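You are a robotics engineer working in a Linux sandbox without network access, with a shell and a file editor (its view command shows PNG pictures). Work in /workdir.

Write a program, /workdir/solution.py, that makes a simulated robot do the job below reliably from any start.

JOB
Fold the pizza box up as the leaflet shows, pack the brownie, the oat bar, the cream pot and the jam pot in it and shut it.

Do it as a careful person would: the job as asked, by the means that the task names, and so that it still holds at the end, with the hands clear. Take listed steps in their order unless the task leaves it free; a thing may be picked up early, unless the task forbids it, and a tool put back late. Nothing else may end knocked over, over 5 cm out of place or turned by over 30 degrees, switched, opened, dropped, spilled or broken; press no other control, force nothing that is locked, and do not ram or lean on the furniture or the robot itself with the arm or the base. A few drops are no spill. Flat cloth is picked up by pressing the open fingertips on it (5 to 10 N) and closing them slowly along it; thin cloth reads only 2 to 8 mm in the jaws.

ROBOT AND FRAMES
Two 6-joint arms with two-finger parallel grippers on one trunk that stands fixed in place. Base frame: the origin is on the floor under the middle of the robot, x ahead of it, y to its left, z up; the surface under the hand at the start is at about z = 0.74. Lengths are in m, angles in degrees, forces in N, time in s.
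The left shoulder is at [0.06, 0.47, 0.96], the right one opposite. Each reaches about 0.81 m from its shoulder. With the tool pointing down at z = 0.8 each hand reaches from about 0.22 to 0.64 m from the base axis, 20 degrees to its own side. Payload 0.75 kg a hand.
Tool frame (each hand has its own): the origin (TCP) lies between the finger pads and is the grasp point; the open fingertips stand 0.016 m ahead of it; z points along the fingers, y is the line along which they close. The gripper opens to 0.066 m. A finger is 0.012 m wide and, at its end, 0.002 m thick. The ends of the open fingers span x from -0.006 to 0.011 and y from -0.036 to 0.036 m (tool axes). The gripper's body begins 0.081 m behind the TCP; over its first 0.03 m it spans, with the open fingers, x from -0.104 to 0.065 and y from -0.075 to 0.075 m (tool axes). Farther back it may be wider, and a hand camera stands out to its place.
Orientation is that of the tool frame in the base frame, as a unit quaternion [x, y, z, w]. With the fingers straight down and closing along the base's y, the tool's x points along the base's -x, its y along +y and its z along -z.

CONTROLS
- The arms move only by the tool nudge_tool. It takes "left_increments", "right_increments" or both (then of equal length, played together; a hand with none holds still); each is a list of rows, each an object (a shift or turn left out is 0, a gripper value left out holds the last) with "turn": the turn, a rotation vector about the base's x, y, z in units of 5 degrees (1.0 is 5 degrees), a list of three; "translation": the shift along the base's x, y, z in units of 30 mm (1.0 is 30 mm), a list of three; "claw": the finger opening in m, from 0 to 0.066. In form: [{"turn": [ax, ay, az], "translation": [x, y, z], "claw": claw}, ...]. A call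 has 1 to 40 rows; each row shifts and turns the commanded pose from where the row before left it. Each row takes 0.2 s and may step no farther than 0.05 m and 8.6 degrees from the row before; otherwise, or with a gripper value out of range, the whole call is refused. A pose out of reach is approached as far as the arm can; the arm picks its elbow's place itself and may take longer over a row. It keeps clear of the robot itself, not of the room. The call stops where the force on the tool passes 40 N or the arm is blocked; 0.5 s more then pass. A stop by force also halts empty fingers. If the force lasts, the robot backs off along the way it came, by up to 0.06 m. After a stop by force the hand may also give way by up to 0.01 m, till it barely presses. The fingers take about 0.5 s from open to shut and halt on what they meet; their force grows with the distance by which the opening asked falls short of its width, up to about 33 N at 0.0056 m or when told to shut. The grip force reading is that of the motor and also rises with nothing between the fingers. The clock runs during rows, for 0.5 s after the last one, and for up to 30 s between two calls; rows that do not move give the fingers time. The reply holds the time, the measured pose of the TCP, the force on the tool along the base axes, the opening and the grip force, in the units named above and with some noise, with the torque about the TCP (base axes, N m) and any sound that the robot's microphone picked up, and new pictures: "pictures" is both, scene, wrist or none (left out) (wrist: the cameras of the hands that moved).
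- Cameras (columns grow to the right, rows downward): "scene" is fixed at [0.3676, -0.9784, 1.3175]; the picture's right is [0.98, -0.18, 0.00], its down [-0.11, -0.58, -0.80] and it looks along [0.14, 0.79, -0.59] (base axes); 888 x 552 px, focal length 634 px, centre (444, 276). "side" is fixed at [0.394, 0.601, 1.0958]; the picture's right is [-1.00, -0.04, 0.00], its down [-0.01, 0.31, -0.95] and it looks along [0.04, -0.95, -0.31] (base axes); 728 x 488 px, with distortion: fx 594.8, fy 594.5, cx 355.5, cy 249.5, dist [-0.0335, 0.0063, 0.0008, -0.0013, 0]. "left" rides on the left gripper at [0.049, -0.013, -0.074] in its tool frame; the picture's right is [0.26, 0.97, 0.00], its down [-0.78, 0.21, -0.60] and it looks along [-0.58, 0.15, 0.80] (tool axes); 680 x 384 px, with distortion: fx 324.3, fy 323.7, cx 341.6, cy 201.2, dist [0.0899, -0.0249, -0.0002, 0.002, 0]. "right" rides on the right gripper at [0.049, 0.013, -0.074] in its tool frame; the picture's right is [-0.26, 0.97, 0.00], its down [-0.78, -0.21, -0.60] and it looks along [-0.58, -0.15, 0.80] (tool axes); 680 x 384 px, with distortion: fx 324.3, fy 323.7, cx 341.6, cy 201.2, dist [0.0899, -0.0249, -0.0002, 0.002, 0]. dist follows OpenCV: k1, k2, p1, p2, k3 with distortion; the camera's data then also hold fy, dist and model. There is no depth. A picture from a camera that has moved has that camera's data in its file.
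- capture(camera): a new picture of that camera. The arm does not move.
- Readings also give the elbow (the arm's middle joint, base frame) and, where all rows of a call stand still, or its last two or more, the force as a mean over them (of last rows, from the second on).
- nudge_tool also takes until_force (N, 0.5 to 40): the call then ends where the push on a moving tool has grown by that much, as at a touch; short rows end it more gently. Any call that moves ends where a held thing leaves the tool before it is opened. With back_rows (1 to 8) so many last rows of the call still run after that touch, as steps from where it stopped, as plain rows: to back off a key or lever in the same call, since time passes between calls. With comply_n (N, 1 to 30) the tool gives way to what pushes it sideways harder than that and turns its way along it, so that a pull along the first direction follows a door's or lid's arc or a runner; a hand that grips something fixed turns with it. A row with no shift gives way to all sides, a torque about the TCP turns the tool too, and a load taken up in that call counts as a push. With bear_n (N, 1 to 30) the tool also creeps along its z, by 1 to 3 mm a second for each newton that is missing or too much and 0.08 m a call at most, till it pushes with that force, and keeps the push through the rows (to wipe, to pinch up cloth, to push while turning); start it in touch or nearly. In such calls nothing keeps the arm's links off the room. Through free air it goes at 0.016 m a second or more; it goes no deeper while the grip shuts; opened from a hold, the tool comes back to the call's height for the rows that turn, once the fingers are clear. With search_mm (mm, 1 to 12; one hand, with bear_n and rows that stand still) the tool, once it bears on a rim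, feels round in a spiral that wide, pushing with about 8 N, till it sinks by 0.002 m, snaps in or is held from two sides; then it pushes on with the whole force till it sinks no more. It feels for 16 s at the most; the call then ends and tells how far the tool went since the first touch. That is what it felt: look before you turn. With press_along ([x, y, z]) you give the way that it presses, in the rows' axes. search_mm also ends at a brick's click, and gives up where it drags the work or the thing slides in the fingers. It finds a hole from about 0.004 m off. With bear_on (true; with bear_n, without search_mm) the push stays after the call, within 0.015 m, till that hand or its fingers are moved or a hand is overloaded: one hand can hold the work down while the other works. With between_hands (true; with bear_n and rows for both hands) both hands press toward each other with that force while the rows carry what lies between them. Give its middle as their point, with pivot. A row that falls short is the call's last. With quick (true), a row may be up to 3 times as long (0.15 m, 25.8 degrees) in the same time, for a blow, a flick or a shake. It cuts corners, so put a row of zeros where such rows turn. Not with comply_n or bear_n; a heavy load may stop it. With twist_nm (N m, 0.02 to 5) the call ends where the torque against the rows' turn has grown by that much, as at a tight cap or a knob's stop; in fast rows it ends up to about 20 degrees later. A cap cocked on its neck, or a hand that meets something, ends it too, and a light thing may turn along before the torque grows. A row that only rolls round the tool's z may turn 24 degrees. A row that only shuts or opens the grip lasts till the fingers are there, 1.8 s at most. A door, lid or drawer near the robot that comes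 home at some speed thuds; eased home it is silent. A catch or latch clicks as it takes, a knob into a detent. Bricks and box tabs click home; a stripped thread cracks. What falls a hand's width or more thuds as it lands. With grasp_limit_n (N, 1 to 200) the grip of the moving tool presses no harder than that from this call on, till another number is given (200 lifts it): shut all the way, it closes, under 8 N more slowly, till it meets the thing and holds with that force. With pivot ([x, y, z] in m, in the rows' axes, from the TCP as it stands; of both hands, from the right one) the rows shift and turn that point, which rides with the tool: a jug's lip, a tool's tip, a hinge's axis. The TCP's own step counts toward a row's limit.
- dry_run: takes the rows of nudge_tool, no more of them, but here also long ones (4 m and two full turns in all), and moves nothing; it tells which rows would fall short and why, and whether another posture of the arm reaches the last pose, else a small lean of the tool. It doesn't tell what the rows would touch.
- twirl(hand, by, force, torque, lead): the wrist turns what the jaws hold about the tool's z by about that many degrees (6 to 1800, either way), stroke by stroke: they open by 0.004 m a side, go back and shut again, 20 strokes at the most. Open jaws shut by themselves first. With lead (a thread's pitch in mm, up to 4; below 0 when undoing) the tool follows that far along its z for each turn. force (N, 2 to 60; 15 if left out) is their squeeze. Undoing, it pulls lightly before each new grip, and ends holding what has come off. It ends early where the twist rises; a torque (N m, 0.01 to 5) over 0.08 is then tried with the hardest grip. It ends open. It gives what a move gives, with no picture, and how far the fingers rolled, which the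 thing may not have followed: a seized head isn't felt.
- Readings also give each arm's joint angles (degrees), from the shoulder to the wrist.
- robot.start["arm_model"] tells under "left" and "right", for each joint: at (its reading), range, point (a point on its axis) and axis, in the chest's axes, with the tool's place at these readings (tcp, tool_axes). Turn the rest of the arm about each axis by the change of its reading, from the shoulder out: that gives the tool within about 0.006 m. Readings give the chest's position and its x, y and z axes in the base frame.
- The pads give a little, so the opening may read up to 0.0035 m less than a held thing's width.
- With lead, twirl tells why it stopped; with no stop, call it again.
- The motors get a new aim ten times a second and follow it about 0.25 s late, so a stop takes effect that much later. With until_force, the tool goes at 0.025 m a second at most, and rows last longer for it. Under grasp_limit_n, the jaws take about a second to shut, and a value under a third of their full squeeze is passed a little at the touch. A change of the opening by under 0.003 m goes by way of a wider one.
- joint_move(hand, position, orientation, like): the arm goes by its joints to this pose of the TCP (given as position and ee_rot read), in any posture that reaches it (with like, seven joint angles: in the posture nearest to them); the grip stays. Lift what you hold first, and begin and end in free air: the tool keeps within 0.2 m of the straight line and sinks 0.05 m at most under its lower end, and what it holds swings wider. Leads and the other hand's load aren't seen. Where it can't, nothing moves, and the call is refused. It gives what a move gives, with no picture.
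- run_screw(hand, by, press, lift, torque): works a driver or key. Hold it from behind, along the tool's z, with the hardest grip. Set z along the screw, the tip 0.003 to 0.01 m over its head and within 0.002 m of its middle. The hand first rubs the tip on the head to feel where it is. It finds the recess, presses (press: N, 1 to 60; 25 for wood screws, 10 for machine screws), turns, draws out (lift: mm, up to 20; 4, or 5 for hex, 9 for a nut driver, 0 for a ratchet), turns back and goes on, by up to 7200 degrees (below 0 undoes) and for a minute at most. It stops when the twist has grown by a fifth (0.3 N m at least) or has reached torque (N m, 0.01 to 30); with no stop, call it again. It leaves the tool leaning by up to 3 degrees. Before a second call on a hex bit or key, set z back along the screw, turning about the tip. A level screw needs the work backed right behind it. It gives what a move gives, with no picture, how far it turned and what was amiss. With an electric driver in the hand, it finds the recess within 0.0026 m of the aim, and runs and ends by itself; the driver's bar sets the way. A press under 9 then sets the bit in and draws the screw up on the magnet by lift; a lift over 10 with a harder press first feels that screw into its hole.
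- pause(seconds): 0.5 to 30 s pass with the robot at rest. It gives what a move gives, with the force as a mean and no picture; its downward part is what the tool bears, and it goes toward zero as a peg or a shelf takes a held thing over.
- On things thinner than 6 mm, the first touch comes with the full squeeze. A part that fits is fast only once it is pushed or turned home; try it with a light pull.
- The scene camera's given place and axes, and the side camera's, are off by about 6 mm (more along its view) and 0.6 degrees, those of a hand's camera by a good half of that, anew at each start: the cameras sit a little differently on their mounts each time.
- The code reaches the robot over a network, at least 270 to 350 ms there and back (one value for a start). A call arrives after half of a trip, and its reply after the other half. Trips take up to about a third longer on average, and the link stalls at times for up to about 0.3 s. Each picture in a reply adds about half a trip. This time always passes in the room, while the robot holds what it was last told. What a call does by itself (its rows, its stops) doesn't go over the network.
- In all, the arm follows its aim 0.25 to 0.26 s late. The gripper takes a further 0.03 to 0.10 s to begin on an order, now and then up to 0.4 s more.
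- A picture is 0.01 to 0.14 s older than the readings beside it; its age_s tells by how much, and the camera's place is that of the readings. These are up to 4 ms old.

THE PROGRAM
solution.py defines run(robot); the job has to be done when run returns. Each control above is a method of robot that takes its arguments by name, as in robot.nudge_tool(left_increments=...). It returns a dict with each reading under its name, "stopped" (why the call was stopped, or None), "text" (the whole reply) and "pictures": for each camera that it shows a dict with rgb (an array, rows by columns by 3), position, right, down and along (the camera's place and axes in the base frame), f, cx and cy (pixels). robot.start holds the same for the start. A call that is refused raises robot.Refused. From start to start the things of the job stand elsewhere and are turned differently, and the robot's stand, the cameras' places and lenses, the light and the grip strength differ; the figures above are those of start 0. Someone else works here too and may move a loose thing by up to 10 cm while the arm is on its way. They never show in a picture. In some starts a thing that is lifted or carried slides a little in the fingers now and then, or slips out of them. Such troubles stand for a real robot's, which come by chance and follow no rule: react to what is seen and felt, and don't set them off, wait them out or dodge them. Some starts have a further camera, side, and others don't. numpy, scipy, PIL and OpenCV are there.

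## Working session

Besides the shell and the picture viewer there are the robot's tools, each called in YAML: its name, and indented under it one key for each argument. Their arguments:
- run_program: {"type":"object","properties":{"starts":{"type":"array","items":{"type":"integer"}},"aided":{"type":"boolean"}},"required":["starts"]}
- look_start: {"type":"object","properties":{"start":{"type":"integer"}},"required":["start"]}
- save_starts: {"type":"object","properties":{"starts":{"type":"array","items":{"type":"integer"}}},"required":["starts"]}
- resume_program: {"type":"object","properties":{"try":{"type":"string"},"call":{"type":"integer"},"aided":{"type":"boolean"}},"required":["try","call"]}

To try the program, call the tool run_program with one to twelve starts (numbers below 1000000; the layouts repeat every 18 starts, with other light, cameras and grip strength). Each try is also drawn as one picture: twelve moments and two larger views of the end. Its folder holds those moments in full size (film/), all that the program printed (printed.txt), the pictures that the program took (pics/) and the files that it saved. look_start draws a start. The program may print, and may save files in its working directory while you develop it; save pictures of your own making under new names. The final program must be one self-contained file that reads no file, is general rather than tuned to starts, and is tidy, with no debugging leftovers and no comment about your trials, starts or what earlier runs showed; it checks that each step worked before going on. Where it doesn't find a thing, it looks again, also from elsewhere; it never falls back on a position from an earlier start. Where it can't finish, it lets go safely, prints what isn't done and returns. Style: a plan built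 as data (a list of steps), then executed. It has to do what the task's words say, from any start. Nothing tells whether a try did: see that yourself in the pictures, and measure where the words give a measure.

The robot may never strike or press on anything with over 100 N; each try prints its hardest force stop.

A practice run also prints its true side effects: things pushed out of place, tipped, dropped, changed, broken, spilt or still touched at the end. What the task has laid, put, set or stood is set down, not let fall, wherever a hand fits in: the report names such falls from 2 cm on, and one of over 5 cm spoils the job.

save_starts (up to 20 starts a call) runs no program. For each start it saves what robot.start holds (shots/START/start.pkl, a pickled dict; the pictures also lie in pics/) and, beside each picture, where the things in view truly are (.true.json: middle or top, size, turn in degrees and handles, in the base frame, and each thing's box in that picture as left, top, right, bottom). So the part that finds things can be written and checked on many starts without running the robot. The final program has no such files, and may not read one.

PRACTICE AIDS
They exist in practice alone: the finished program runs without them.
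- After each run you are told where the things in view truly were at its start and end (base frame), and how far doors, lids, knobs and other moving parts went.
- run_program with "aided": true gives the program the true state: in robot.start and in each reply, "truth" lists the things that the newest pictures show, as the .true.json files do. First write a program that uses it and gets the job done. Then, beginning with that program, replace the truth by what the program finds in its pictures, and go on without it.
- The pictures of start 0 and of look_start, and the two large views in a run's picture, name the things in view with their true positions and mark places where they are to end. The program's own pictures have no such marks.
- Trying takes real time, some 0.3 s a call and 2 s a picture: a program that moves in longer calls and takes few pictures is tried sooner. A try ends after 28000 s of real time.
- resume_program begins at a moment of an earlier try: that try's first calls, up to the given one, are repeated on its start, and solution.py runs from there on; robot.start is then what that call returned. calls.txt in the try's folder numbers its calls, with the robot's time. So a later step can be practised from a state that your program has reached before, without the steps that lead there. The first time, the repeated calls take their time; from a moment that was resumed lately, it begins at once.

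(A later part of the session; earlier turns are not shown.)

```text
truly, at the end (base frame, m): pizza box middle [0.402, -0.194, 0.741], turned -174.0 degrees; brownie middle [0.434, -0.232, 0.755], turned -85.0 degrees; pizza box inside top [0.402, -0.195, 0.743], turned -174.0 degrees; oat bar middle [0.43, -0.158, 0.753], turned 95.0 degrees; cream pot middle [0.368, -0.229, 0.753], turned 65.0 degrees; jam pot middle [0.369, -0.154, 0.753], turned -167.0 degrees; green napkin middle [0.435, 0.466, 0.76], its own corners [[0.451, 0.526, 0.745], [0.478, 0.443, 0.745], [0.415, 0.359, 0.751], [0.337, 0.5, 0.768]], 31% lying open; blue tea towel middle [0.3, 0.444, 0.767], its own corners [[0.359, 0.524, 0.75], [0.309, 0.477, 0.745], [0.218, 0.362, 0.746], [0.335, 0.455, 0.773]], 19% lying open; laundry tray middle [0.435, 0.47, 0.762], turned -90.0 degrees; pizza box right back ear middle [0.349, -0.288, 0.763], turned to 89.3 degrees (shut 90.0, open 0.0); pizza box back wall middle [0.411, -0.286, 0.763], turned to 87.1 degrees (shut 90.0, open 0.0); yellow bar cloth middle [0.569, 0.452, 0.762], its own corners [[0.607, 0.558, 0.767], [0.582, 0.429, 0.745], [0.562, 0.33, 0.786], [0.483, 0.493, 0.77]], 33% lying open; pizza box left back ear middle [0.473, -0.275, 0.763], turned to 89.3 degrees (shut 90.0, open 0.0); pizza box lid middle [0.402, -0.201, 0.784], turned to 93.4 degrees (shut 90.0, open 0.0); pizza box right lid wing middle [0.321, -0.206, 0.767], turned to 91.0 degrees (shut 90.0, open 0.0); pizza box right side middle [0.315, -0.203, 0.763], turned to 89.8 degrees (shut 90.0, open 0.0)
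truly, parts that move: pizza box front wall turns from 90 (shut) to 0 (open) degrees: -0 at the start, -0.2 to 94 on the way, 89.3 at the end; pizza box wall top turns from 90 (shut) to 0 (open) degrees: 0 at the start, -0.1 to 111.8 on the way, 94.9 at the end; pizza box right front ear turns from 90 (shut) to 0 (open) degrees: -0 at the start, -28 to 137.7 on the way, 89.5 at the end; pizza box inner wall turns from 90 (shut) to 0 (open) degrees: 0 at the start, -1.1 to 109.1 on the way, 84.1 at the end; pizza box right side turns from 90 (shut) to 0 (open) degrees: 0 at the start, 0 to 146.6 on the way, 89.8 at the end; pizza box left front ear turns from 90 (shut) to 0 (open) degrees: -0 at the start, -24 to 130.4 on the way, 89.5 at the end; pizza box left side turns from 90 (shut) to 0 (open) degrees: 0 at the start, 0 to 144.9 on the way, 89.8 at the end; pizza box back wall turns from 90 (shut) to 0 (open) degrees: -0 at the start, -1.1 to 90.3 on the way, 87.1 at the end
MARK 932 shut_ t=1896
END BW=87 FW=89 IW=84 LBE=89 LFE=90 LW=90 LS=90 lid=93 LF=86 RBE=89 RFE=90 RW=91 RS=90 WT=95 box=[ 402. -194.  741.] -174.0 tilt=0

start 135: the program ran to its end; ended at 1884 s after 914 calls; force stops 4, the hardest at 48 N; side effects: none; picture: runs/104_start135/film.png
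truly, at the start (base frame, m): pizza box middle [0.337, -0.196, 0.741], turned -149.0 degrees; brownie middle [0.372, 0.185, 0.757], turned -2.0 degrees; pizza box inside top [0.338, -0.197, 0.743], turned -149.0 degrees; oat bar middle [0.465, 0.173, 0.755], turned 81.0 degrees; cream pot middle [0.362, 0.076, 0.755], turned -6.0 degrees; jam pot middle [0.451, 0.067, 0.755], turned -6.0 degrees; snack tray middle [0.412, 0.126, 0.742], turned -6.0 degrees; pizza box front wall middle [0.278, -0.099, 0.741], turned to -0.0 degrees (shut 90.0, open 0.0); pizza box wall top middle [0.265, -0.078, 0.741], turned to 0.0 degrees (shut 90.0, open 0.0); pizza box left side middle [0.429, -0.14, 0.741], turned to 0.0 degrees (shut 90.0, open 0.0); pizza box inner wall middle [0.252, -0.057, 0.741], turned to 0.0 degrees (shut 90.0, open 0.0); pizza box left front ear middle [0.369, -0.041, 0.741], turned to -0.0 degrees (shut 90.0, open 0.0); pizza box right side middle [0.245, -0.252, 0.741], turned to 0.0 degrees (shut 90.0, open 0.0); pizza box right front ear middle [0.185, -0.154, 0.741], turned to -0.0 degrees (shut 90.0, open 0.0); pizza box back wall middle [0.396, -0.293, 0.741], turned to -0.0 degrees (shut 90.0, open 0.0); pizza box left back ear middle [0.488, -0.236, 0.741], turned to 0.0 degrees (shut 90.0, open 0.0)
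truly, at the end (base frame, m): pizza box middle [0.397, -0.197, 0.741], turned -174.0 degrees; brownie middle [0.428, -0.231, 0.755], turned 5.0 degrees; pizza box inside top [0.397, -0.199, 0.743], turned -174.0 degrees; oat bar middle [0.422, -0.157, 0.753], turned 95.0 degrees; cream pot middle [0.358, -0.232, 0.753], turned -16.0 degrees; jam pot middle [0.361, -0.155, 0.753], turned 35.0 degrees; green napkin middle [0.435, 0.466, 0.76], its own corners [[0.451, 0.526, 0.745], [0.478, 0.443, 0.745], [0.415, 0.359, 0.751], [0.337, 0.5, 0.768]], 31% lying open; blue tea towel middle [0.3, 0.444, 0.767], its own corners [[0.359, 0.524, 0.75], [0.309, 0.477, 0.745], [0.218, 0.362, 0.746], [0.335, 0.455, 0.773]], 19% lying open; laundry tray middle [0.435, 0.47, 0.762], turned -90.0 degrees; pizza box right back ear middle [0.345, -0.292, 0.763], turned to 89.3 degrees (shut 90.0, open 0.0); pizza box back wall middle [0.407, -0.289, 0.763], turned to 87.2 degrees (shut 90.0, open 0.0); yellow bar cloth middle [0.569, 0.452, 0.762], its own corners [[0.607, 0.558, 0.767], [0.582, 0.429, 0.745], [0.562, 0.33, 0.786], [0.483, 0.493, 0.77]], 33% lying open; pizza box left back ear middle [0.468, -0.278, 0.763], turned to 89.3 degrees (shut 90.0, open 0.0); pizza box lid middle [0.398, -0.204, 0.783], turned to 94.0 degrees (shut 90.0, open 0.0); pizza box right lid wing middle [0.317, -0.211, 0.766], turned to 95.4 degrees (shut 90.0, open 0.0); pizza box right side middle [0.311, -0.207, 0.763], turned to 89.6 degrees (shut 90.0, open 0.0)
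truly, parts that move: pizza box front wall turns from 90 (shut) to 0 (open) degrees: -0 at the start, -0.2 to 96.7 on the way, 89.3 at the end; pizza box wall top turns from 90 (shut) to 0 (open) degrees: 0 at the start, -0.1 to 110.9 on the way, 94 at the end; pizza box left side turns from 90 (shut) to 0 (open) degrees: 0 at the start, 0 to 142.7 on the way, 89.6 at the end; pizza box inner wall turns from 90 (shut) to 0 (open) degrees: 0 at the start, -1.2 to 109 on the way, 85 at the end; pizza box left front ear turns from 90 (shut) to 0 (open) degrees: -0 at the start, -18.5 to 130.5 on the way, 89.5 at the end; pizza box right side turns from 90 (shut) to 0 (open) degrees: 0 at the start, 0 to 146 on the way, 89.6 at the end; pizza box right front ear turns from 90 (shut) to 0 (open) degrees: -0 at the start, -27.6 to 142.4 on the way, 89.5 at the end; pizza box back wall turns from 90 (shut) to 0 (open) degrees: -0 at the start, -0.9 to 90.6 on the way, 87.2 at the end
MARK 912 shut_ t=1872
END BW=87 FW=89 IW=85 LBE=89 LFE=90 LW=90 LS=90 lid=94 LF=86 RBE=89 RFE=90 RW=95 RS=90 WT=94 box=[ 397. -197.  741.] -174.0 tilt=0
```

```bash
cd /workdir/dev; ls src; cat mkfinal.sh; cat final.py; wc -l src/*.py
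```

```text
dev.py
m0_geom.py
m1_card.py
m2_sight.py
m3_arm.py
m4_job.py
m5_fold.py
m6_lid.py
m7_a_snack.py
m7_pack.py
m8_plan.py
cat src/m*.py final.py | grep -v 'self.match = ' | python3 -c "
import re,sys
s=sys.stdin.read()
s=re.sub(r'\n+(def |class |PLAN = |TRAY = |FRICTION = |CARD, RIM = )', lambda m: '\n\n\n'+m.group(1), s)
s=re.sub(r'\n{4,}', '\n\n\n', s)
sys.stdout.write(s)" > ../solution.py
python3 -m py_compile ../solution.py && wc ../solution.py


def withdraw(arm):
    """Set down what a hand carries, let go and get clear."""
    arm.anchor()
    if arm.claw == 0 and arm.width > 25:
        arm.move(Pose([*arm.goal.p[:2], arm.job.sight.box.p[2] + 7], arm.goal.R), step=5, until_force=8)
    arm.move(arm.goal, claw=min(OPEN, arm.width + 12), wait=3, grasp_limit_n=200)
    arm.move(arm.goal @ Pose(-60 * Z), step=12)
    arm.park()


def run(robot):
    job = Job(robot)
    for number, (step, *details) in enumerate(PLAN):
        try:
            step(job, *details)
        except (Trouble, robot.Refused, np.linalg.LinAlgError) as reason:
            print(f'Stopped: {reason}. Not done:')
            for step, *details in PLAN[number:]:
                print('-', step.__name__.replace('_', ' '), *(detail for detail in details if isinstance(detail, str)))
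            for arm in (job.left, job.right):
                try:
                    withdraw(arm)
                except (Trouble, robot.Refused, np.linalg.LinAlgError) as reason:
                    print(f'The {arm.name} hand stays where it is: {reason}.')
            return
    print('The box is folded, packed and shut.')
   109 src/dev.py
   119 src/m0_geom.py
   109 src/m1_card.py
   347 src/m2_sight.py
   180 src/m3_arm.py
    97 src/m4_job.py
   416 src/m5_fold.py
   194 src/m6_lid.py
   126 src/m7_a_snack.py
   258 src/m7_pack.py
    30 src/m8_plan.py
  1985 total
```

```bash
cd /workdir/dev; cat src/m7_pack.py; cat src/m8_plan.py
```

```text
TRAY = 5
LIKELY, SURE = 0.35, 0.55


def grip_at(place, azimuth, tilt):
    """The pose that holds a snack standing at this place, with the hand leaning toward its camera's side."""
    return Pose(place + 7 * Z, turn(Z, azimuth) @ turn(Y, tilt) @ down(0))


def backed_off(grip):
    """The pose from which a hand's camera has what it is to grip in full view."""
    return grip @ Pose(-75 * Z)


def in_box(job, snack):
    return np.abs(job.sight.box.inv()(snack.pose.p)[:2]).max() < 85


def opening_for(job, snack):
    return min(OPEN, snack.size[1] + 10) if in_box(job, snack) else OPEN


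def room(job, snack, grip):
    """How far the open fingers would stay from the other snacks and from the box's walls."""
    def fingers(height):
        return grip([(0, side * (opening_for(job, snack) / 2 + 2 + 0.5 * height), -height) for side in (1, -1)])

    beyond = np.abs(job.sight.box.inv()(fingers(36))[:, :2]).max(1) - 88
    gaps = [(np.abs(other.pose.inv()(fingers(15))) - other.size / 2)[:, :2].max(1) for other in job.snacks.values() if other.pose and other is not snack]
    return np.min([-beyond if in_box(job, snack) else beyond, *gaps])


def strain(arm, pose):
    """How far the wrist is rolled in a pose."""
    return abs(arm.solve(pose)[0][5])


def choose_grips(job, arm, snack, place, azimuths, tilts):
    """The most upright poses in which an arm can take a snack and set it down at a place."""
    for tilt in tilts:
        takes = [grip_at(snack.pose.p, rotvec(snack.pose.R)[2] + change, tilt) for change in range(0, 360, snack.symmetry)]
        leaves = [grip_at(place, azimuth, tilt) for azimuth in azimuths]
        takes, leaves = ([pose for pose in poses if all(map(arm.reaches, (pose, pose + 60 * Z, backed_off(pose))))] for poses in (takes, leaves))
        if takes and leaves:
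            return min(takes, key=lambda pose: strain(arm, pose) - 15 * min(8, room(job, snack, pose))), min(leaves, key=lambda pose: strain(arm, pose))
    return None


def relay(job):
    """A place on the table that both hands reach."""
    return vec(max(job.edge + 45, 320), -56, job.sight.box.p[2])


def next_move(job, snack):
    """The arm that takes a snack on, its two poses and how high it carries: the right into the box, or either to the relay."""
    box = job.sight.box
    grips = choose_grips(job, job.right, snack, box([*snack.spot[:2], CARD]), job.sight['box'][3] + snack.spot[2] + vec(0, 180), (0, 10))
    if grips:
        return job.right, *grips, 65
    for tilt in (0, 10, 20, 30, 40, 50):
        for arm, azimuths in ((job.left, (120, 90, 150)), (job.right, (240, 270, 210))):
            grips = choose_grips(job, arm, snack, relay(job), azimuths, [tilt])
            if grips:
                return arm, *grips, 45
    raise Trouble(f'the {snack.name} is out of reach')


def look_at(job, arm, point, aside=0):
    """A picture of a point on the table from high up, with the camera turned so far aside from the arm."""
    way = arm.chain.points[0] - point
    job.clear_way(arm)
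    arm.travel(arm.facing(point, down(np.degrees(np.arctan2(way[1], way[0])) + aside), 350, ABOVE_TIPS), claw=OPEN, height=950 * (arm is job.right))
    return job.picture(arm.name)


def nearer_arm(job, snack):
    return job.left if snack.pose.p[1] > -20 else job.right


def search(job, snack):
    """Whether a snack is found lying flat anywhere on the table. Notes the others that come into plain view."""
    sight, left, right = job.sight, job.left, job.right
    views = [(left, (360, 240)), (left, (360, 120)), (left, (440, 240)), (left, (480, 160)), (right, relay(job)[:2]), (right, sight.box.p[:2]),
             (left, (280, 200)), (left, (480, 280)), (left, (280, 120)), (left, (440, 120)), (left, (540, 0))]
    if snack.pose:
        views.insert(0, (nearer_arm(job, snack), snack.pose.p[:2]))
    snack.pose, best = None, LIKELY
    for arm, place in views:
        point = vec(*place, sight.box.p[2] + TRAY)
        picture = look_at(job, arm, point)
        for other in job.snacks.values():
            if other is snack or not other.pose:
                score, pose = spot(sight, picture, other, Pose(point), 260)
                if other is snack and score > best:
                    snack.pose, best = pose, score
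                elif score > SURE:
                    other.pose = pose
        if best > SURE:
            break
    return snack.pose is not None


def parallax(sight, snack, sightings):
    """How much higher a snack's top lies than was taken for granted where these pictures showed it."""
    places = np.array([pose(snack.size[2] * Z) for _, pose in sightings])
    rays = np.array([sight.eye(picture).p for picture, _ in sightings]) - places
    rays = rays / rays[:, 2:] - np.mean(rays / rays[:, 2:], 0)
    return -np.sum(places * rays) / np.sum(rays * rays)


def lies_flat(job, snack):
    """See from three sides how a snack lies: it may lean on a wall, stand on edge or lie on another snack.
    A white pot on its side does not stand out from the card; if it was last over the box and is nowhere else, it stays there."""
    sight, over_box, near = job.sight, in_box(job, snack), Pose([*snack.pose.p[:2], job.sight.box.p[2] + TRAY])
    pictures = [look_at(job, nearer_arm(job, snack), near.p, aside) for aside in (-80, 0, 80)]
    scores, poses = zip(*(spot(sight, picture, snack, near, 100) for picture in pictures))
    sightings = [(picture, pose) for picture, score, pose in zip(pictures, scores, poses) if score > 0.45]
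    if len(sightings) > 1 and parallax(sight, snack, sightings) < 3:
        snack.pose = poses[np.argmax(scores)]
        return True
    white = snack.colour is printed_white
    score, pose = (0, None) if white else make_out(sight, pictures, snack)
    if score > 0.3:
        snack.pose = pose
        if snack.tilt > 18 or pose.p[2] > near.p[2] + 10:
            return False
        snack.pose = Pose([*pose.p[:2], near.p[2]], turn(Z, rotvec(pose.R)[2]))
    elif not search(job, snack):
        if not (white and over_box):
            raise Trouble(f'the {snack.name} is not to be seen')
        print(f'The {snack.name} has come down in the box, but not upright.')
        snack.stays = True
    return True


def lay_flat(job, snack):
    """Take a snack by two upright sides and set it down at the relay, turned toward lying flat. It stays if it is wedged in the box, below the rim."""
    box, normal = job.sight.box, snack.pose.R[:, 2]
    hinge, corners = unit(np.cross(normal, Z) + 1e-6 * X), snack.pose(snack.corners)
    sides = [hinge] if snack.round else [axis for axis, size in zip(snack.pose.R.T, snack.size) if size < 60]
    across = min(sides, key=lambda axis: abs(axis[2]) + 0.3 * abs(axis @ normal))
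    takes = [Pose(corners.mean(0) - 5 * Z, down(np.degrees(np.arctan2(across[1], across[0])) + side)) for side in (90, -90)]
    snack.stays = in_box(job, snack) and corners[:, 2].max() < box.p[2] + RIM + 4 and room(job, snack, takes[0]) < 0
    if snack.stays:
        return
    moves = []
    for yaw in range(0, 360, 20):
        R = turn(Z, yaw) @ turn(hinge, min(snack.tilt, 40))
        place = relay(job) + [20, 0, 1 - np.min((corners - takes[0].p) @ R[2])]
        moves += [(take, Pose(place, R @ take.R)) for take in takes if -R[:, 2] @ box.R[:, 1] > -0.1]
    for arm in (job.right, job.left):
        easy = [move for move in moves if all(arm.reaches(pose + rise * Z) for pose in move for rise in (0, 70))]
        if easy:
            break
    else:
        raise Trouble(f'the {snack.name} is out of reach')
    take, leave = min(easy, key=lambda move: sum(strain(arm, pose) for pose in move) + 150 * move[1].R[2, 0])
    job.clear_way(arm)
    arm.travel(take + 70 * Z, claw=opening_for(job, snack), height=880)
    arm.settle(take + 60 * Z)
    carry(job, arm, snack, take, leave, RIM + 12 + take.p[2] - corners[:, 2].min())


def recover(job, snack):
    """Find a snack that has slipped or is not where it should be, and see that it lies flat."""
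    for _ in range(4):
        if snack.stays or lies_flat(job, snack):
            return
        lay_flat(job, snack)
    raise Trouble(f'the {snack.name} does not come to lie flat')


def see(job, arm, snack):
    """Whether a snack shows about its last place from where a hand is."""
    score, pose = spot(job.sight, job.picture(arm.name), snack, snack.pose, 100)
    if score > LIKELY:
        snack.pose = pose
    return score > LIKELY


def line_up(job, arm, snack, take):
    """Bring the open fingers close over a snack. False, with the hand drawn back, if a last look finds it elsewhere.
    Straight sides leave more play across the jaws."""
    arm.move(take + 45 * Z, take + 30 * Z, claw=opening_for(job, snack), step=15)
    arm.settle(take + 30 * Z)
    _, found = spot(job.sight, job.picture(arm.name), snack, snack.pose, 50)
    if (np.abs((found.p - snack.pose.p) @ take.R[:, :2]) < [7 if snack.round else 13, 7]).all():
        return True
    arm.move(take + 45 * Z, backed_off(take), claw=[arm.claw, OPEN], step=15)
    return False


def carry(job, arm, snack, take, leave, clear):
    """Pick a snack up and set it down, with the fingertips so high over the table between. False as soon as it is not in the fingers."""
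    least = snack.size[1] - 14 if snack.tilt < 1 else 12
    arm.move(take, step=8)
    arm.settle(take, tries=2)
    arm.move(arm.goal, claw=0, free=False, wait=6, grasp_limit_n=4)
    lifted, over = (Pose([*pose.p[:2], job.sight.box.p[2] + clear], pose.R) for pose in (take, leave))
    for stage in [lambda: arm.move(lifted, step=12), lambda: arm.settle(lifted, 4), lambda: arm.travel(over, height=0), lambda: arm.settle(over, 2),
                  lambda: arm.move(leave + 10 * Z, step=10), lambda: arm.settle(leave + 8 * Z, tries=2),
                  lambda: arm.move(leave, step=3, wait=1), lambda: arm.settle(leave, tries=1)]:
        snack.dropped = not least < arm.width < snack.size[1] + 8
        if snack.dropped:
            break
        stage()
    snack.pose = Pose([*arm.pose.p[:2], leave.p[2] - 7], leave.R @ take.R.T @ snack.pose.R)
    arm.move(arm.goal, claw=min(OPEN, snack.size[1] + 9), free=False, wait=4, grasp_limit_n=200)
    arm.move(arm.goal @ Pose(-35 * Z), backed_off(arm.goal), claw=[arm.claw, OPEN], step=15)
    return not snack.dropped


def packed(job, snack):
    """Whether a snack has been set down in its spot in the box, or lies elsewhere in it where the fingers do not get round it."""
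    if snack.stays or not in_box(job, snack):
        return snack.stays
    astray = np.linalg.norm(job.sight.box.inv()(snack.pose.p)[:2] - snack.spot[:2])
    return astray < 16 and not snack.dropped or room(job, snack, next_move(job, snack)[1]) < 0


def move_on(job, snack):
    """Take a snack into the box or to the relay, after a look from close by. False if it is not found, not held or not seen there after."""
    for _ in range(3):
        if next_move(job, snack)[0] is job.right:
            job.look_down()
        (arm, take, leave, clear), before = next_move(job, snack), snack.pose
        job.clear_way(arm)
        arm.travel(backed_off(take), claw=OPEN, height=880)
        if not see(job, arm, snack):
            return False
        if snack.pose.near(before, 20, 15):
            take = snack.pose @ before.inv() @ take
            return line_up(job, arm, snack, take) and carry(job, arm, snack, take, leave, clear) and see(job, arm, snack)
    return False


def pack(job, name):
    """Put a snack in its spot in the box."""
    snack = job.snacks[name]
    if not (snack.pose or snack.stays or search(job, snack)):
        raise Trouble(f'the {name} is not to be seen')
    for _ in range(10):
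        if packed(job, snack):
            return
        if not move_on(job, snack):
            recover(job, snack)
    raise Trouble(f'the {name} does not get into the box')


def check_packing(job):
    """See that all the snacks are in the box, and pack again any that is not."""
    for name, snack in job.snacks.items():
        job.look_down()
        if not (snack.stays or see(job, job.right, snack)):
            recover(job, snack)
        pack(job, name)


PLAN = [
    (survey,),
    (make_room,),
    (fold, 'right side', 85, 156),
    (set_station, 105, -275, 170),
    (fold, 'left side', 83, 156),
    (fold_ear, 'right front ear', 62, 125),
    (fold_ear, 'left front ear', 62, 125),
    (fold_ear, 'right back ear', 84, 152),
    (fold_ear, 'left back ear', 84, 152),
    (fold, 'wall top', 55, 113),
    (fold, 'front wall', 52, 93),
    (lock_front,),
    (set_station, 95, -350, 198),
    (fold, 'right lid wing', 85, 158),
    (fold, 'left lid wing', 85, 158),
    (fold, 'lid flap', 62, 118),
    (set_station, 75, -205, 187, 14),
    (hold_front,),
    (lift_lid,),
    (raise_lid,),
    (let_go,),
    (pack, 'brownie'),
    (pack, 'oat bar'),
    (pack, 'jam pot'),
    (pack, 'cream pot'),
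    (check_packing,),
    (shut_lid,)]
```

```bash
cd /workdir; for s in 122 120 128 127; do echo "=== $s"; grep -E "RETRY|FLAT|NOTCARRIED|SHORT|make_out|DROPPED|TROUBLE|carry|Stopped|come down" runs/104_start$s/dev.log runs/104_start$s/printed.txt | cut -c1-260 | sed 's/^runs[^:]*://' | tail -22; done; cat dev/e_slip.py; cat dev/src/m7_a_snack.py
```

```text
=== 122
  carry 620 left brownie tilt 10 room 70 t=1373
  carry 647 right brownie tilt 0 room 8 t=1420
  carry 671 left oat bar tilt 10 room 70 t=1467
DROPPED 679 left oat bar [ -88.7 -297.8   63.1]
  NOTCARRIED 681 True
  FLAT True 687 oat bar (array([458.9, 109.9, 755.6]), 0) (array([456., 107., 755.]), 0, 3.0)
  carry 694 left oat bar tilt 10 room 42 t=1512
  carry 719 right oat bar tilt 0 room 43 t=1561
  carry 744 left jam pot tilt 10 room 211 t=1610
  carry 768 right jam pot tilt 0 room 35 t=1655
DROPPED 777 right jam pot [ 36.3 -62.6  85.2]
  NOTCARRIED 779 True
  FLAT True 785 jam pot (array([ 357.6, -147.4,  756.1]), 0) (array([ 354., -146.,  754.]), 0, -41.0)
  carry 794 right jam pot tilt 0 room 5 t=1709
  carry 821 left cream pot tilt 10 room 255 t=1760
  carry 842 right cream pot tilt 0 room 24 t=1802
=== 120
  carry 605 left brownie tilt 10 room 30 t=1312
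  carry 631 right brownie tilt 0 room 22 t=1358
  carry 654 left oat bar tilt 10 room 64 t=1401
  carry 679 right oat bar tilt 0 room 45 t=1448
  carry 703 left jam pot tilt 10 room 28 t=1495
DROPPED 712 left jam pot [   6.6 -267.5   55. ]
  NOTCARRIED 714 True
  FLAT True 720 jam pot (array([397. ,  39. , 755.6]), 0) (array([396.,  35., 750.]), 0, 53.0)
  carry 730 right jam pot tilt 10 room 78 t=1548
  carry 752 left cream pot tilt 10 room 194 t=1594
  FLAT True 783 cream pot (array([393.7, -49.8, 755.6]), 0) (array([394., -45., 750.]), 0, 43.0)
  carry 792 right cream pot tilt 0 room 44 t=1669
DROPPED 800 right cream pot [ 19.3 -65.2  86.9]
  NOTCARRIED 802 True
  FLAT True 835 cream pot (array([ 398.5, -147.5,  755.6]), 0) (array([ 394., -148.,  771.]), 27, 47.0)
=== 128
  carry 604 left brownie tilt 10 room 28 t=1336
  carry 629 right brownie tilt 0 room 28 t=1378
  carry 654 left oat bar tilt 10 room 78 t=1428
  carry 682 right oat bar tilt 0 room 50 t=1480
  carry 704 left jam pot tilt 10 room 71 t=1525
  carry 725 right jam pot tilt 0 room 42 t=1566
DROPPED 732 right jam pot [  52.4 -111.8   81.7]
  NOTCARRIED 734 True
  FLAT True 740 jam pot (array([341.7, -77.6, 755.6]), 0) (array([343., -85., 760.]), 79, 167.0)
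  carry 746 right jam pot tilt 0 room 18 t=1610
  NOTCARRIED 752 True
  FLAT True 758 jam pot (array([318.7, -88.2, 755.6]), 0) (array([319., -95., 760.]), 79, 26.0)
  carry 767 right jam pot tilt 0 room 6 t=1655
  carry 789 left cream pot tilt 10 room 241 t=1700
DROPPED 798 left cream pot [ -12.4 -242.9   59. ]
  NOTCARRIED 800 True
  FLAT True 806 cream pot (array([364.2,  10.5, 755.6]), 0) (array([364.,  10., 750.]), 0, 76.0)
  carry 813 right cream pot tilt 0 room 90 t=1748
=== 127
  carry 595 left brownie tilt 20 room 32 t=1314
DROPPED 604 left brownie [-109.7 -218.3   64.8]
  NOTCARRIED 606 True
  FLAT True 612 brownie (array([471.4,  17.1, 757. ]), 0) (array([469.,  25., 765.]), 34, -143.0)
  carry 619 left brownie tilt 10 room -15 t=1360
  NOTCARRIED 629 True
  make_out 0.27 [-0.3, -0.95, 0.04]
  FLAT True 661 brownie (array([497.,  31., 757.]), 0) (array([466.,  24., 768.]), 108, 38.0)
  make_out 0.31 [-0.01, 0.96, 0.27]
  FLAT False 669 brownie (array([467.3,  19.7, 768.4]), 74) (array([466.,  24., 768.]), 108, 38.0)
TROUBLE 669 pack brownie the brownie is out of reach
TROUBLE 669 pack brownie the brownie is out of reach
def main(robot):
    job=Job(robot); Dev.th={t['name']:t for t in robot.start.get('truth',[])}
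    seed=int(abs(robot.start['left_position'][0]*1e4)+abs(robot.start['right_position'][1]*1e4)); rnd=np.random.default_rng(seed)
    a,b=rnd.permutation(4)[:2]; names=list(job.snacks)
    todo={('right',names[a]):rnd.uniform(.1,.85),('left',names[b]):rnd.uniform(.05,.9)}
    steps(job,PLAN[:1]); print('edge',job.edge,'DROP',todo)
    travel0=Arm.travel
    def travel(self,pose,claw=None,height=850):
        if height==0 and Dev.snack and (self.name,Dev.snack.name) in todo:
            share=todo.pop((self.name,Dev.snack.name)); travel0(self,self.goal.toward(pose,share),height=0); self.move(self.goal,claw=OPEN,wait=3,grasp_limit_n=200); self.move(self.goal+15*Z); print('DROPPED',Dev.n,self.name,Dev.snack.name,job.sight.box.inv()(self.goal.p)); return
        return travel0(self,pose,claw,height)
    Arm.travel=travel
    steps(job,PLAN[1:],('lock_front',))
    job.call('pause',seconds=10)


def dark_brown(light, red, yellow):
    return ramp(light, -0.3, -0.6) * ramp(yellow, 0, -0.12) * np.interp(cv2.blur(red - 0.7 * yellow, (3, 3)), [0, 0.07, 0.3, 0.4], [0, 1, 1, 0])


def orange(light, red, yellow):
    return ramp(cv2.morphologyEx(yellow, cv2.MORPH_CLOSE, np.ones((7, 7))), 0.09, 0.2) * ramp(red, -0.08, 0)


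def bright_red(light, red, yellow):
    return cv2.morphologyEx(ramp(red - 0.7 * yellow, 0.22, 0.42), cv2.MORPH_CLOSE, np.ones((9, 9)))


def printed_white(light, red, yellow):
    ground = cv2.morphologyEx(light, cv2.MORPH_CLOSE, np.ones((7, 7)))
    white = ramp(cv2.dilate(yellow, np.ones((5, 5))), -0.08, -0.2) * ramp(red - 0.7 * yellow, 0.2, 0.1) * ramp(ground, -0.5, -0.25)
    bluer = cv2.medianBlur(np.uint8(np.clip(128 + 80 * (red + yellow), 0, 255)), 13) / 80 - 1.6 - (red + yellow)
    return np.minimum(1, 12 * cv2.blur(np.float32(white * ramp(ground - light, 0.03, 0.12) * ramp(bluer, 0.02, 0.08)), (13, 13)))


class Snack:
    """A thing to pack: its size and colour, the turn that leaves it looking the same, and its spot in the box (x, y, azimuth)."""

    def __init__(self, name, size, colour, symmetry, spot):
        self.name, self.size, self.colour, self.symmetry, self.spot = name, vec(*size), colour, symmetry, spot
        self.round, self.pose, self.dropped, self.stays = symmetry < 90, None, False, False
        self.corners = np.array([(*share * point, z) for z, share in ((0, 0.82 if self.round else 1), (size[2], 1)) for point in self.rim(0)])

    @property
    def tilt(self):
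        return np.degrees(np.arccos(np.clip(self.pose.R[2, 2], -1, 1)))

    def rim(self, yaw):
        if self.round:
            return self.size[0] / 2 * polar(np.arange(0, 360, 10)).T
        return (np.array([(1, 1), (-1, 1), (-1, -1), (1, -1)]) * self.size[:2] / 2) @ turn(Z, yaw)[:2, :2].T

    def stencils(self, yaw, foot):
        """Weights for the colour in and round its outline, and for the edges along its top, with its foot seen so far off."""
        def filled(points):
            mask = np.zeros((131, 131), np.uint8)
            cv2.fillConvexPoly(mask, cv2.convexHull(np.int32(np.round(16 * (points + 65)))), 255, cv2.LINE_AA, 4)
            return np.float32(mask) / 255

        top = filled(self.rim(yaw))
        body = top if self.round else filled(np.vstack([self.rim(yaw), self.rim(yaw) + foot]))
        ring = cv2.dilate(body, np.ones((17, 17))) - body
        slope = slope_of(cv2.GaussianBlur(top, (0, 0), 0.8))
        return body / body.sum() - 0.7 * ring / ring.sum(), slope ** 2 / np.sum(np.abs(slope) ** 2)


def snacks():
    return {snack.name: snack for snack in [
        Snack('brownie', (52, 52, 24), dark_brown, 90, (-27, 41, 90)), Snack('oat bar', (75, 40, 20), orange, 180, (-30, -33, 90)),
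        Snack('jam pot', (45, 45, 21), bright_red, 30, (32, -42, 90)), Snack('cream pot', (45, 45, 21), printed_white, 30, (42, 29, 0))]}


def slope_of(level):
    return (cv2.Sobel(level, cv2.CV_32F, 1, 0) + 1j * cv2.Sobel(level, cv2.CV_32F, 0, 1)) / 8


def match(sight, picture, snack, near, span, turns):
    """The score and the pose of the best fit of a snack standing within span of a pose, in a view laid out from above at 1 mm a pixel."""
    eye, centre = sight.eye(picture), near.p + snack.size[2] * Z
    ys, xs = np.mgrid[-span - 65:span + 66, -span - 65:span + 66]
    pixels = picture.project(eye.inv()(centre + np.dstack([xs, ys, 0 * xs])))
    seen = np.float32(picture.shows(pixels))
    shades = cv2.split(cv2.remap(against_wood(picture.rgb), np.float32(pixels), None, cv2.INTER_LINEAR))
    colour = snack.colour(*shades) * seen
    slopes = [weight * slope_of(shade) for weight, shade in zip((1, 2, 2), shades)]
    edges = seen * sum(slope ** 2 for slope in slopes) / (sum(np.abs(slope) ** 2 for slope in slopes) + 0.02 ** 2)
    foot = (eye.p - centre)[:2] * snack.size[2] / (eye.p - near.p)[2]
    fits = []
    for yaw in rotvec(near.R)[2] + (vec(0) if snack.round else turns):
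        area, rim = snack.stencils(yaw, foot)
        inside, along, across = (cv2.matchTemplate(np.float32(a), np.float32(b), cv2.TM_CCORR) for a, b in ((colour, area), (edges.real, rim.real), (edges.imag, rim.imag)))
        _, best, _, (u, v) = cv2.minMaxLoc(np.maximum(inside, 0) * (0.5 + np.maximum(along + across, 0)))
        fits.append((best, u - span, v - span, yaw))
    best, x, y, yaw = max(fits)
    return best, Pose(near.p + [x, y, 0], turn(Z, yaw))


def spot(sight, picture, snack, near, span):
    """How well, and where, a picture shows a snack standing within span of a pose."""
    sight.mask_fingers(picture)
    _, pose = match(sight, picture, snack, near, span, np.arange(0, snack.symmetry, 15) - snack.symmetry / 2)
    return match(sight, picture, snack, pose, 12, np.arange(-12, 13, 2))


def make_out(sight, pictures, snack):
    """How well, and in what pose near its last, the outline of a snack that lies any way round fits its colour in several pictures."""
    def placed(v):
        pose = Pose(v[:3], turn(v[3:], 2)) @ Pose(-snack.size[2] / 2 * Z)
        return pose + max(0, sight.box.p[2] - pose(snack.corners)[:, 2].min()) * Z

    def cover(v):
        """The weight and the number of the pixels within the outline."""
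        sums, points = np.zeros(2), placed(v)(snack.corners)
        for picture, eye, weight in views:
            mask = cv2.fillConvexPoly(np.zeros(weight.shape, np.uint8), cv2.convexHull(np.int32(16 * picture.project(eye(points)))), 1, cv2.LINE_8, 4)
            sums += cv2.countNonZero(mask) * vec(cv2.mean(weight, mask)[0], 1)
        return sums

    def polished(v, reach):
        return minimize(lambda v: -cover(v)[0], v, method='Nelder-Mead', options={'initial_simplex': v + reach * np.eye(7, 6), 'maxfev': 300}).x

    views = []
    for picture in pictures:
        sight.mask_fingers(picture)
        eye, (light, red, yellow) = sight.eye(picture).inv(), cv2.split(against_wood(picture.rgb))
        rim = picture.project((eye @ sight.box)([(80, 84, RIM), (-80, 84, RIM), (-80, -80, RIM), (80, -80, RIM)]))
        colour, inside = snack.colour(light, red, yellow), cv2.fillConvexPoly(np.zeros(light.shape, np.uint8), np.int32(rim), 1)
        tint = np.where(inside, ramp(red + yellow, -0.45, -0.3), 0.55 * picture.wood)
        views.append((picture, eye, np.float32(colour + (1 - colour) * (tint - 0.7)) * picture.clear))
    grid = [*snack.pose.p[:2], sight.box.p[2]] + np.mgrid[-80:81:5, -80:81:5, 10:50:5].reshape(3, -1).T
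    middle = grid[sum(cv2.blur(weight, (31, 31))[picture.at(picture.project(eye(grid)))] for picture, eye, weight in views).argmax()]
    starts = [np.r_[middle, rotvec(turn(Z, yaw) @ turn(axis, tilt)) / 2] for yaw in range(0, 360, 20) for axis in (X, Y) for tilt in (0, 30, 60, 90)]
    fits = [polished(v, 10) for v in sorted(starts, key=lambda v: -cover(v)[0])[::2][:10]]
    best = polished(max(fits, key=lambda v: cover(v)[0]), 4)
    weight, count = cover(best)
    pose = placed(best)
    upside_down = pose.R[2, 2] < (-0.5 if snack.round else 0)
    return weight / max(count, 1), pose @ swing(snack.size[2] / 2 * Z, X, 180 * upside_down)
```

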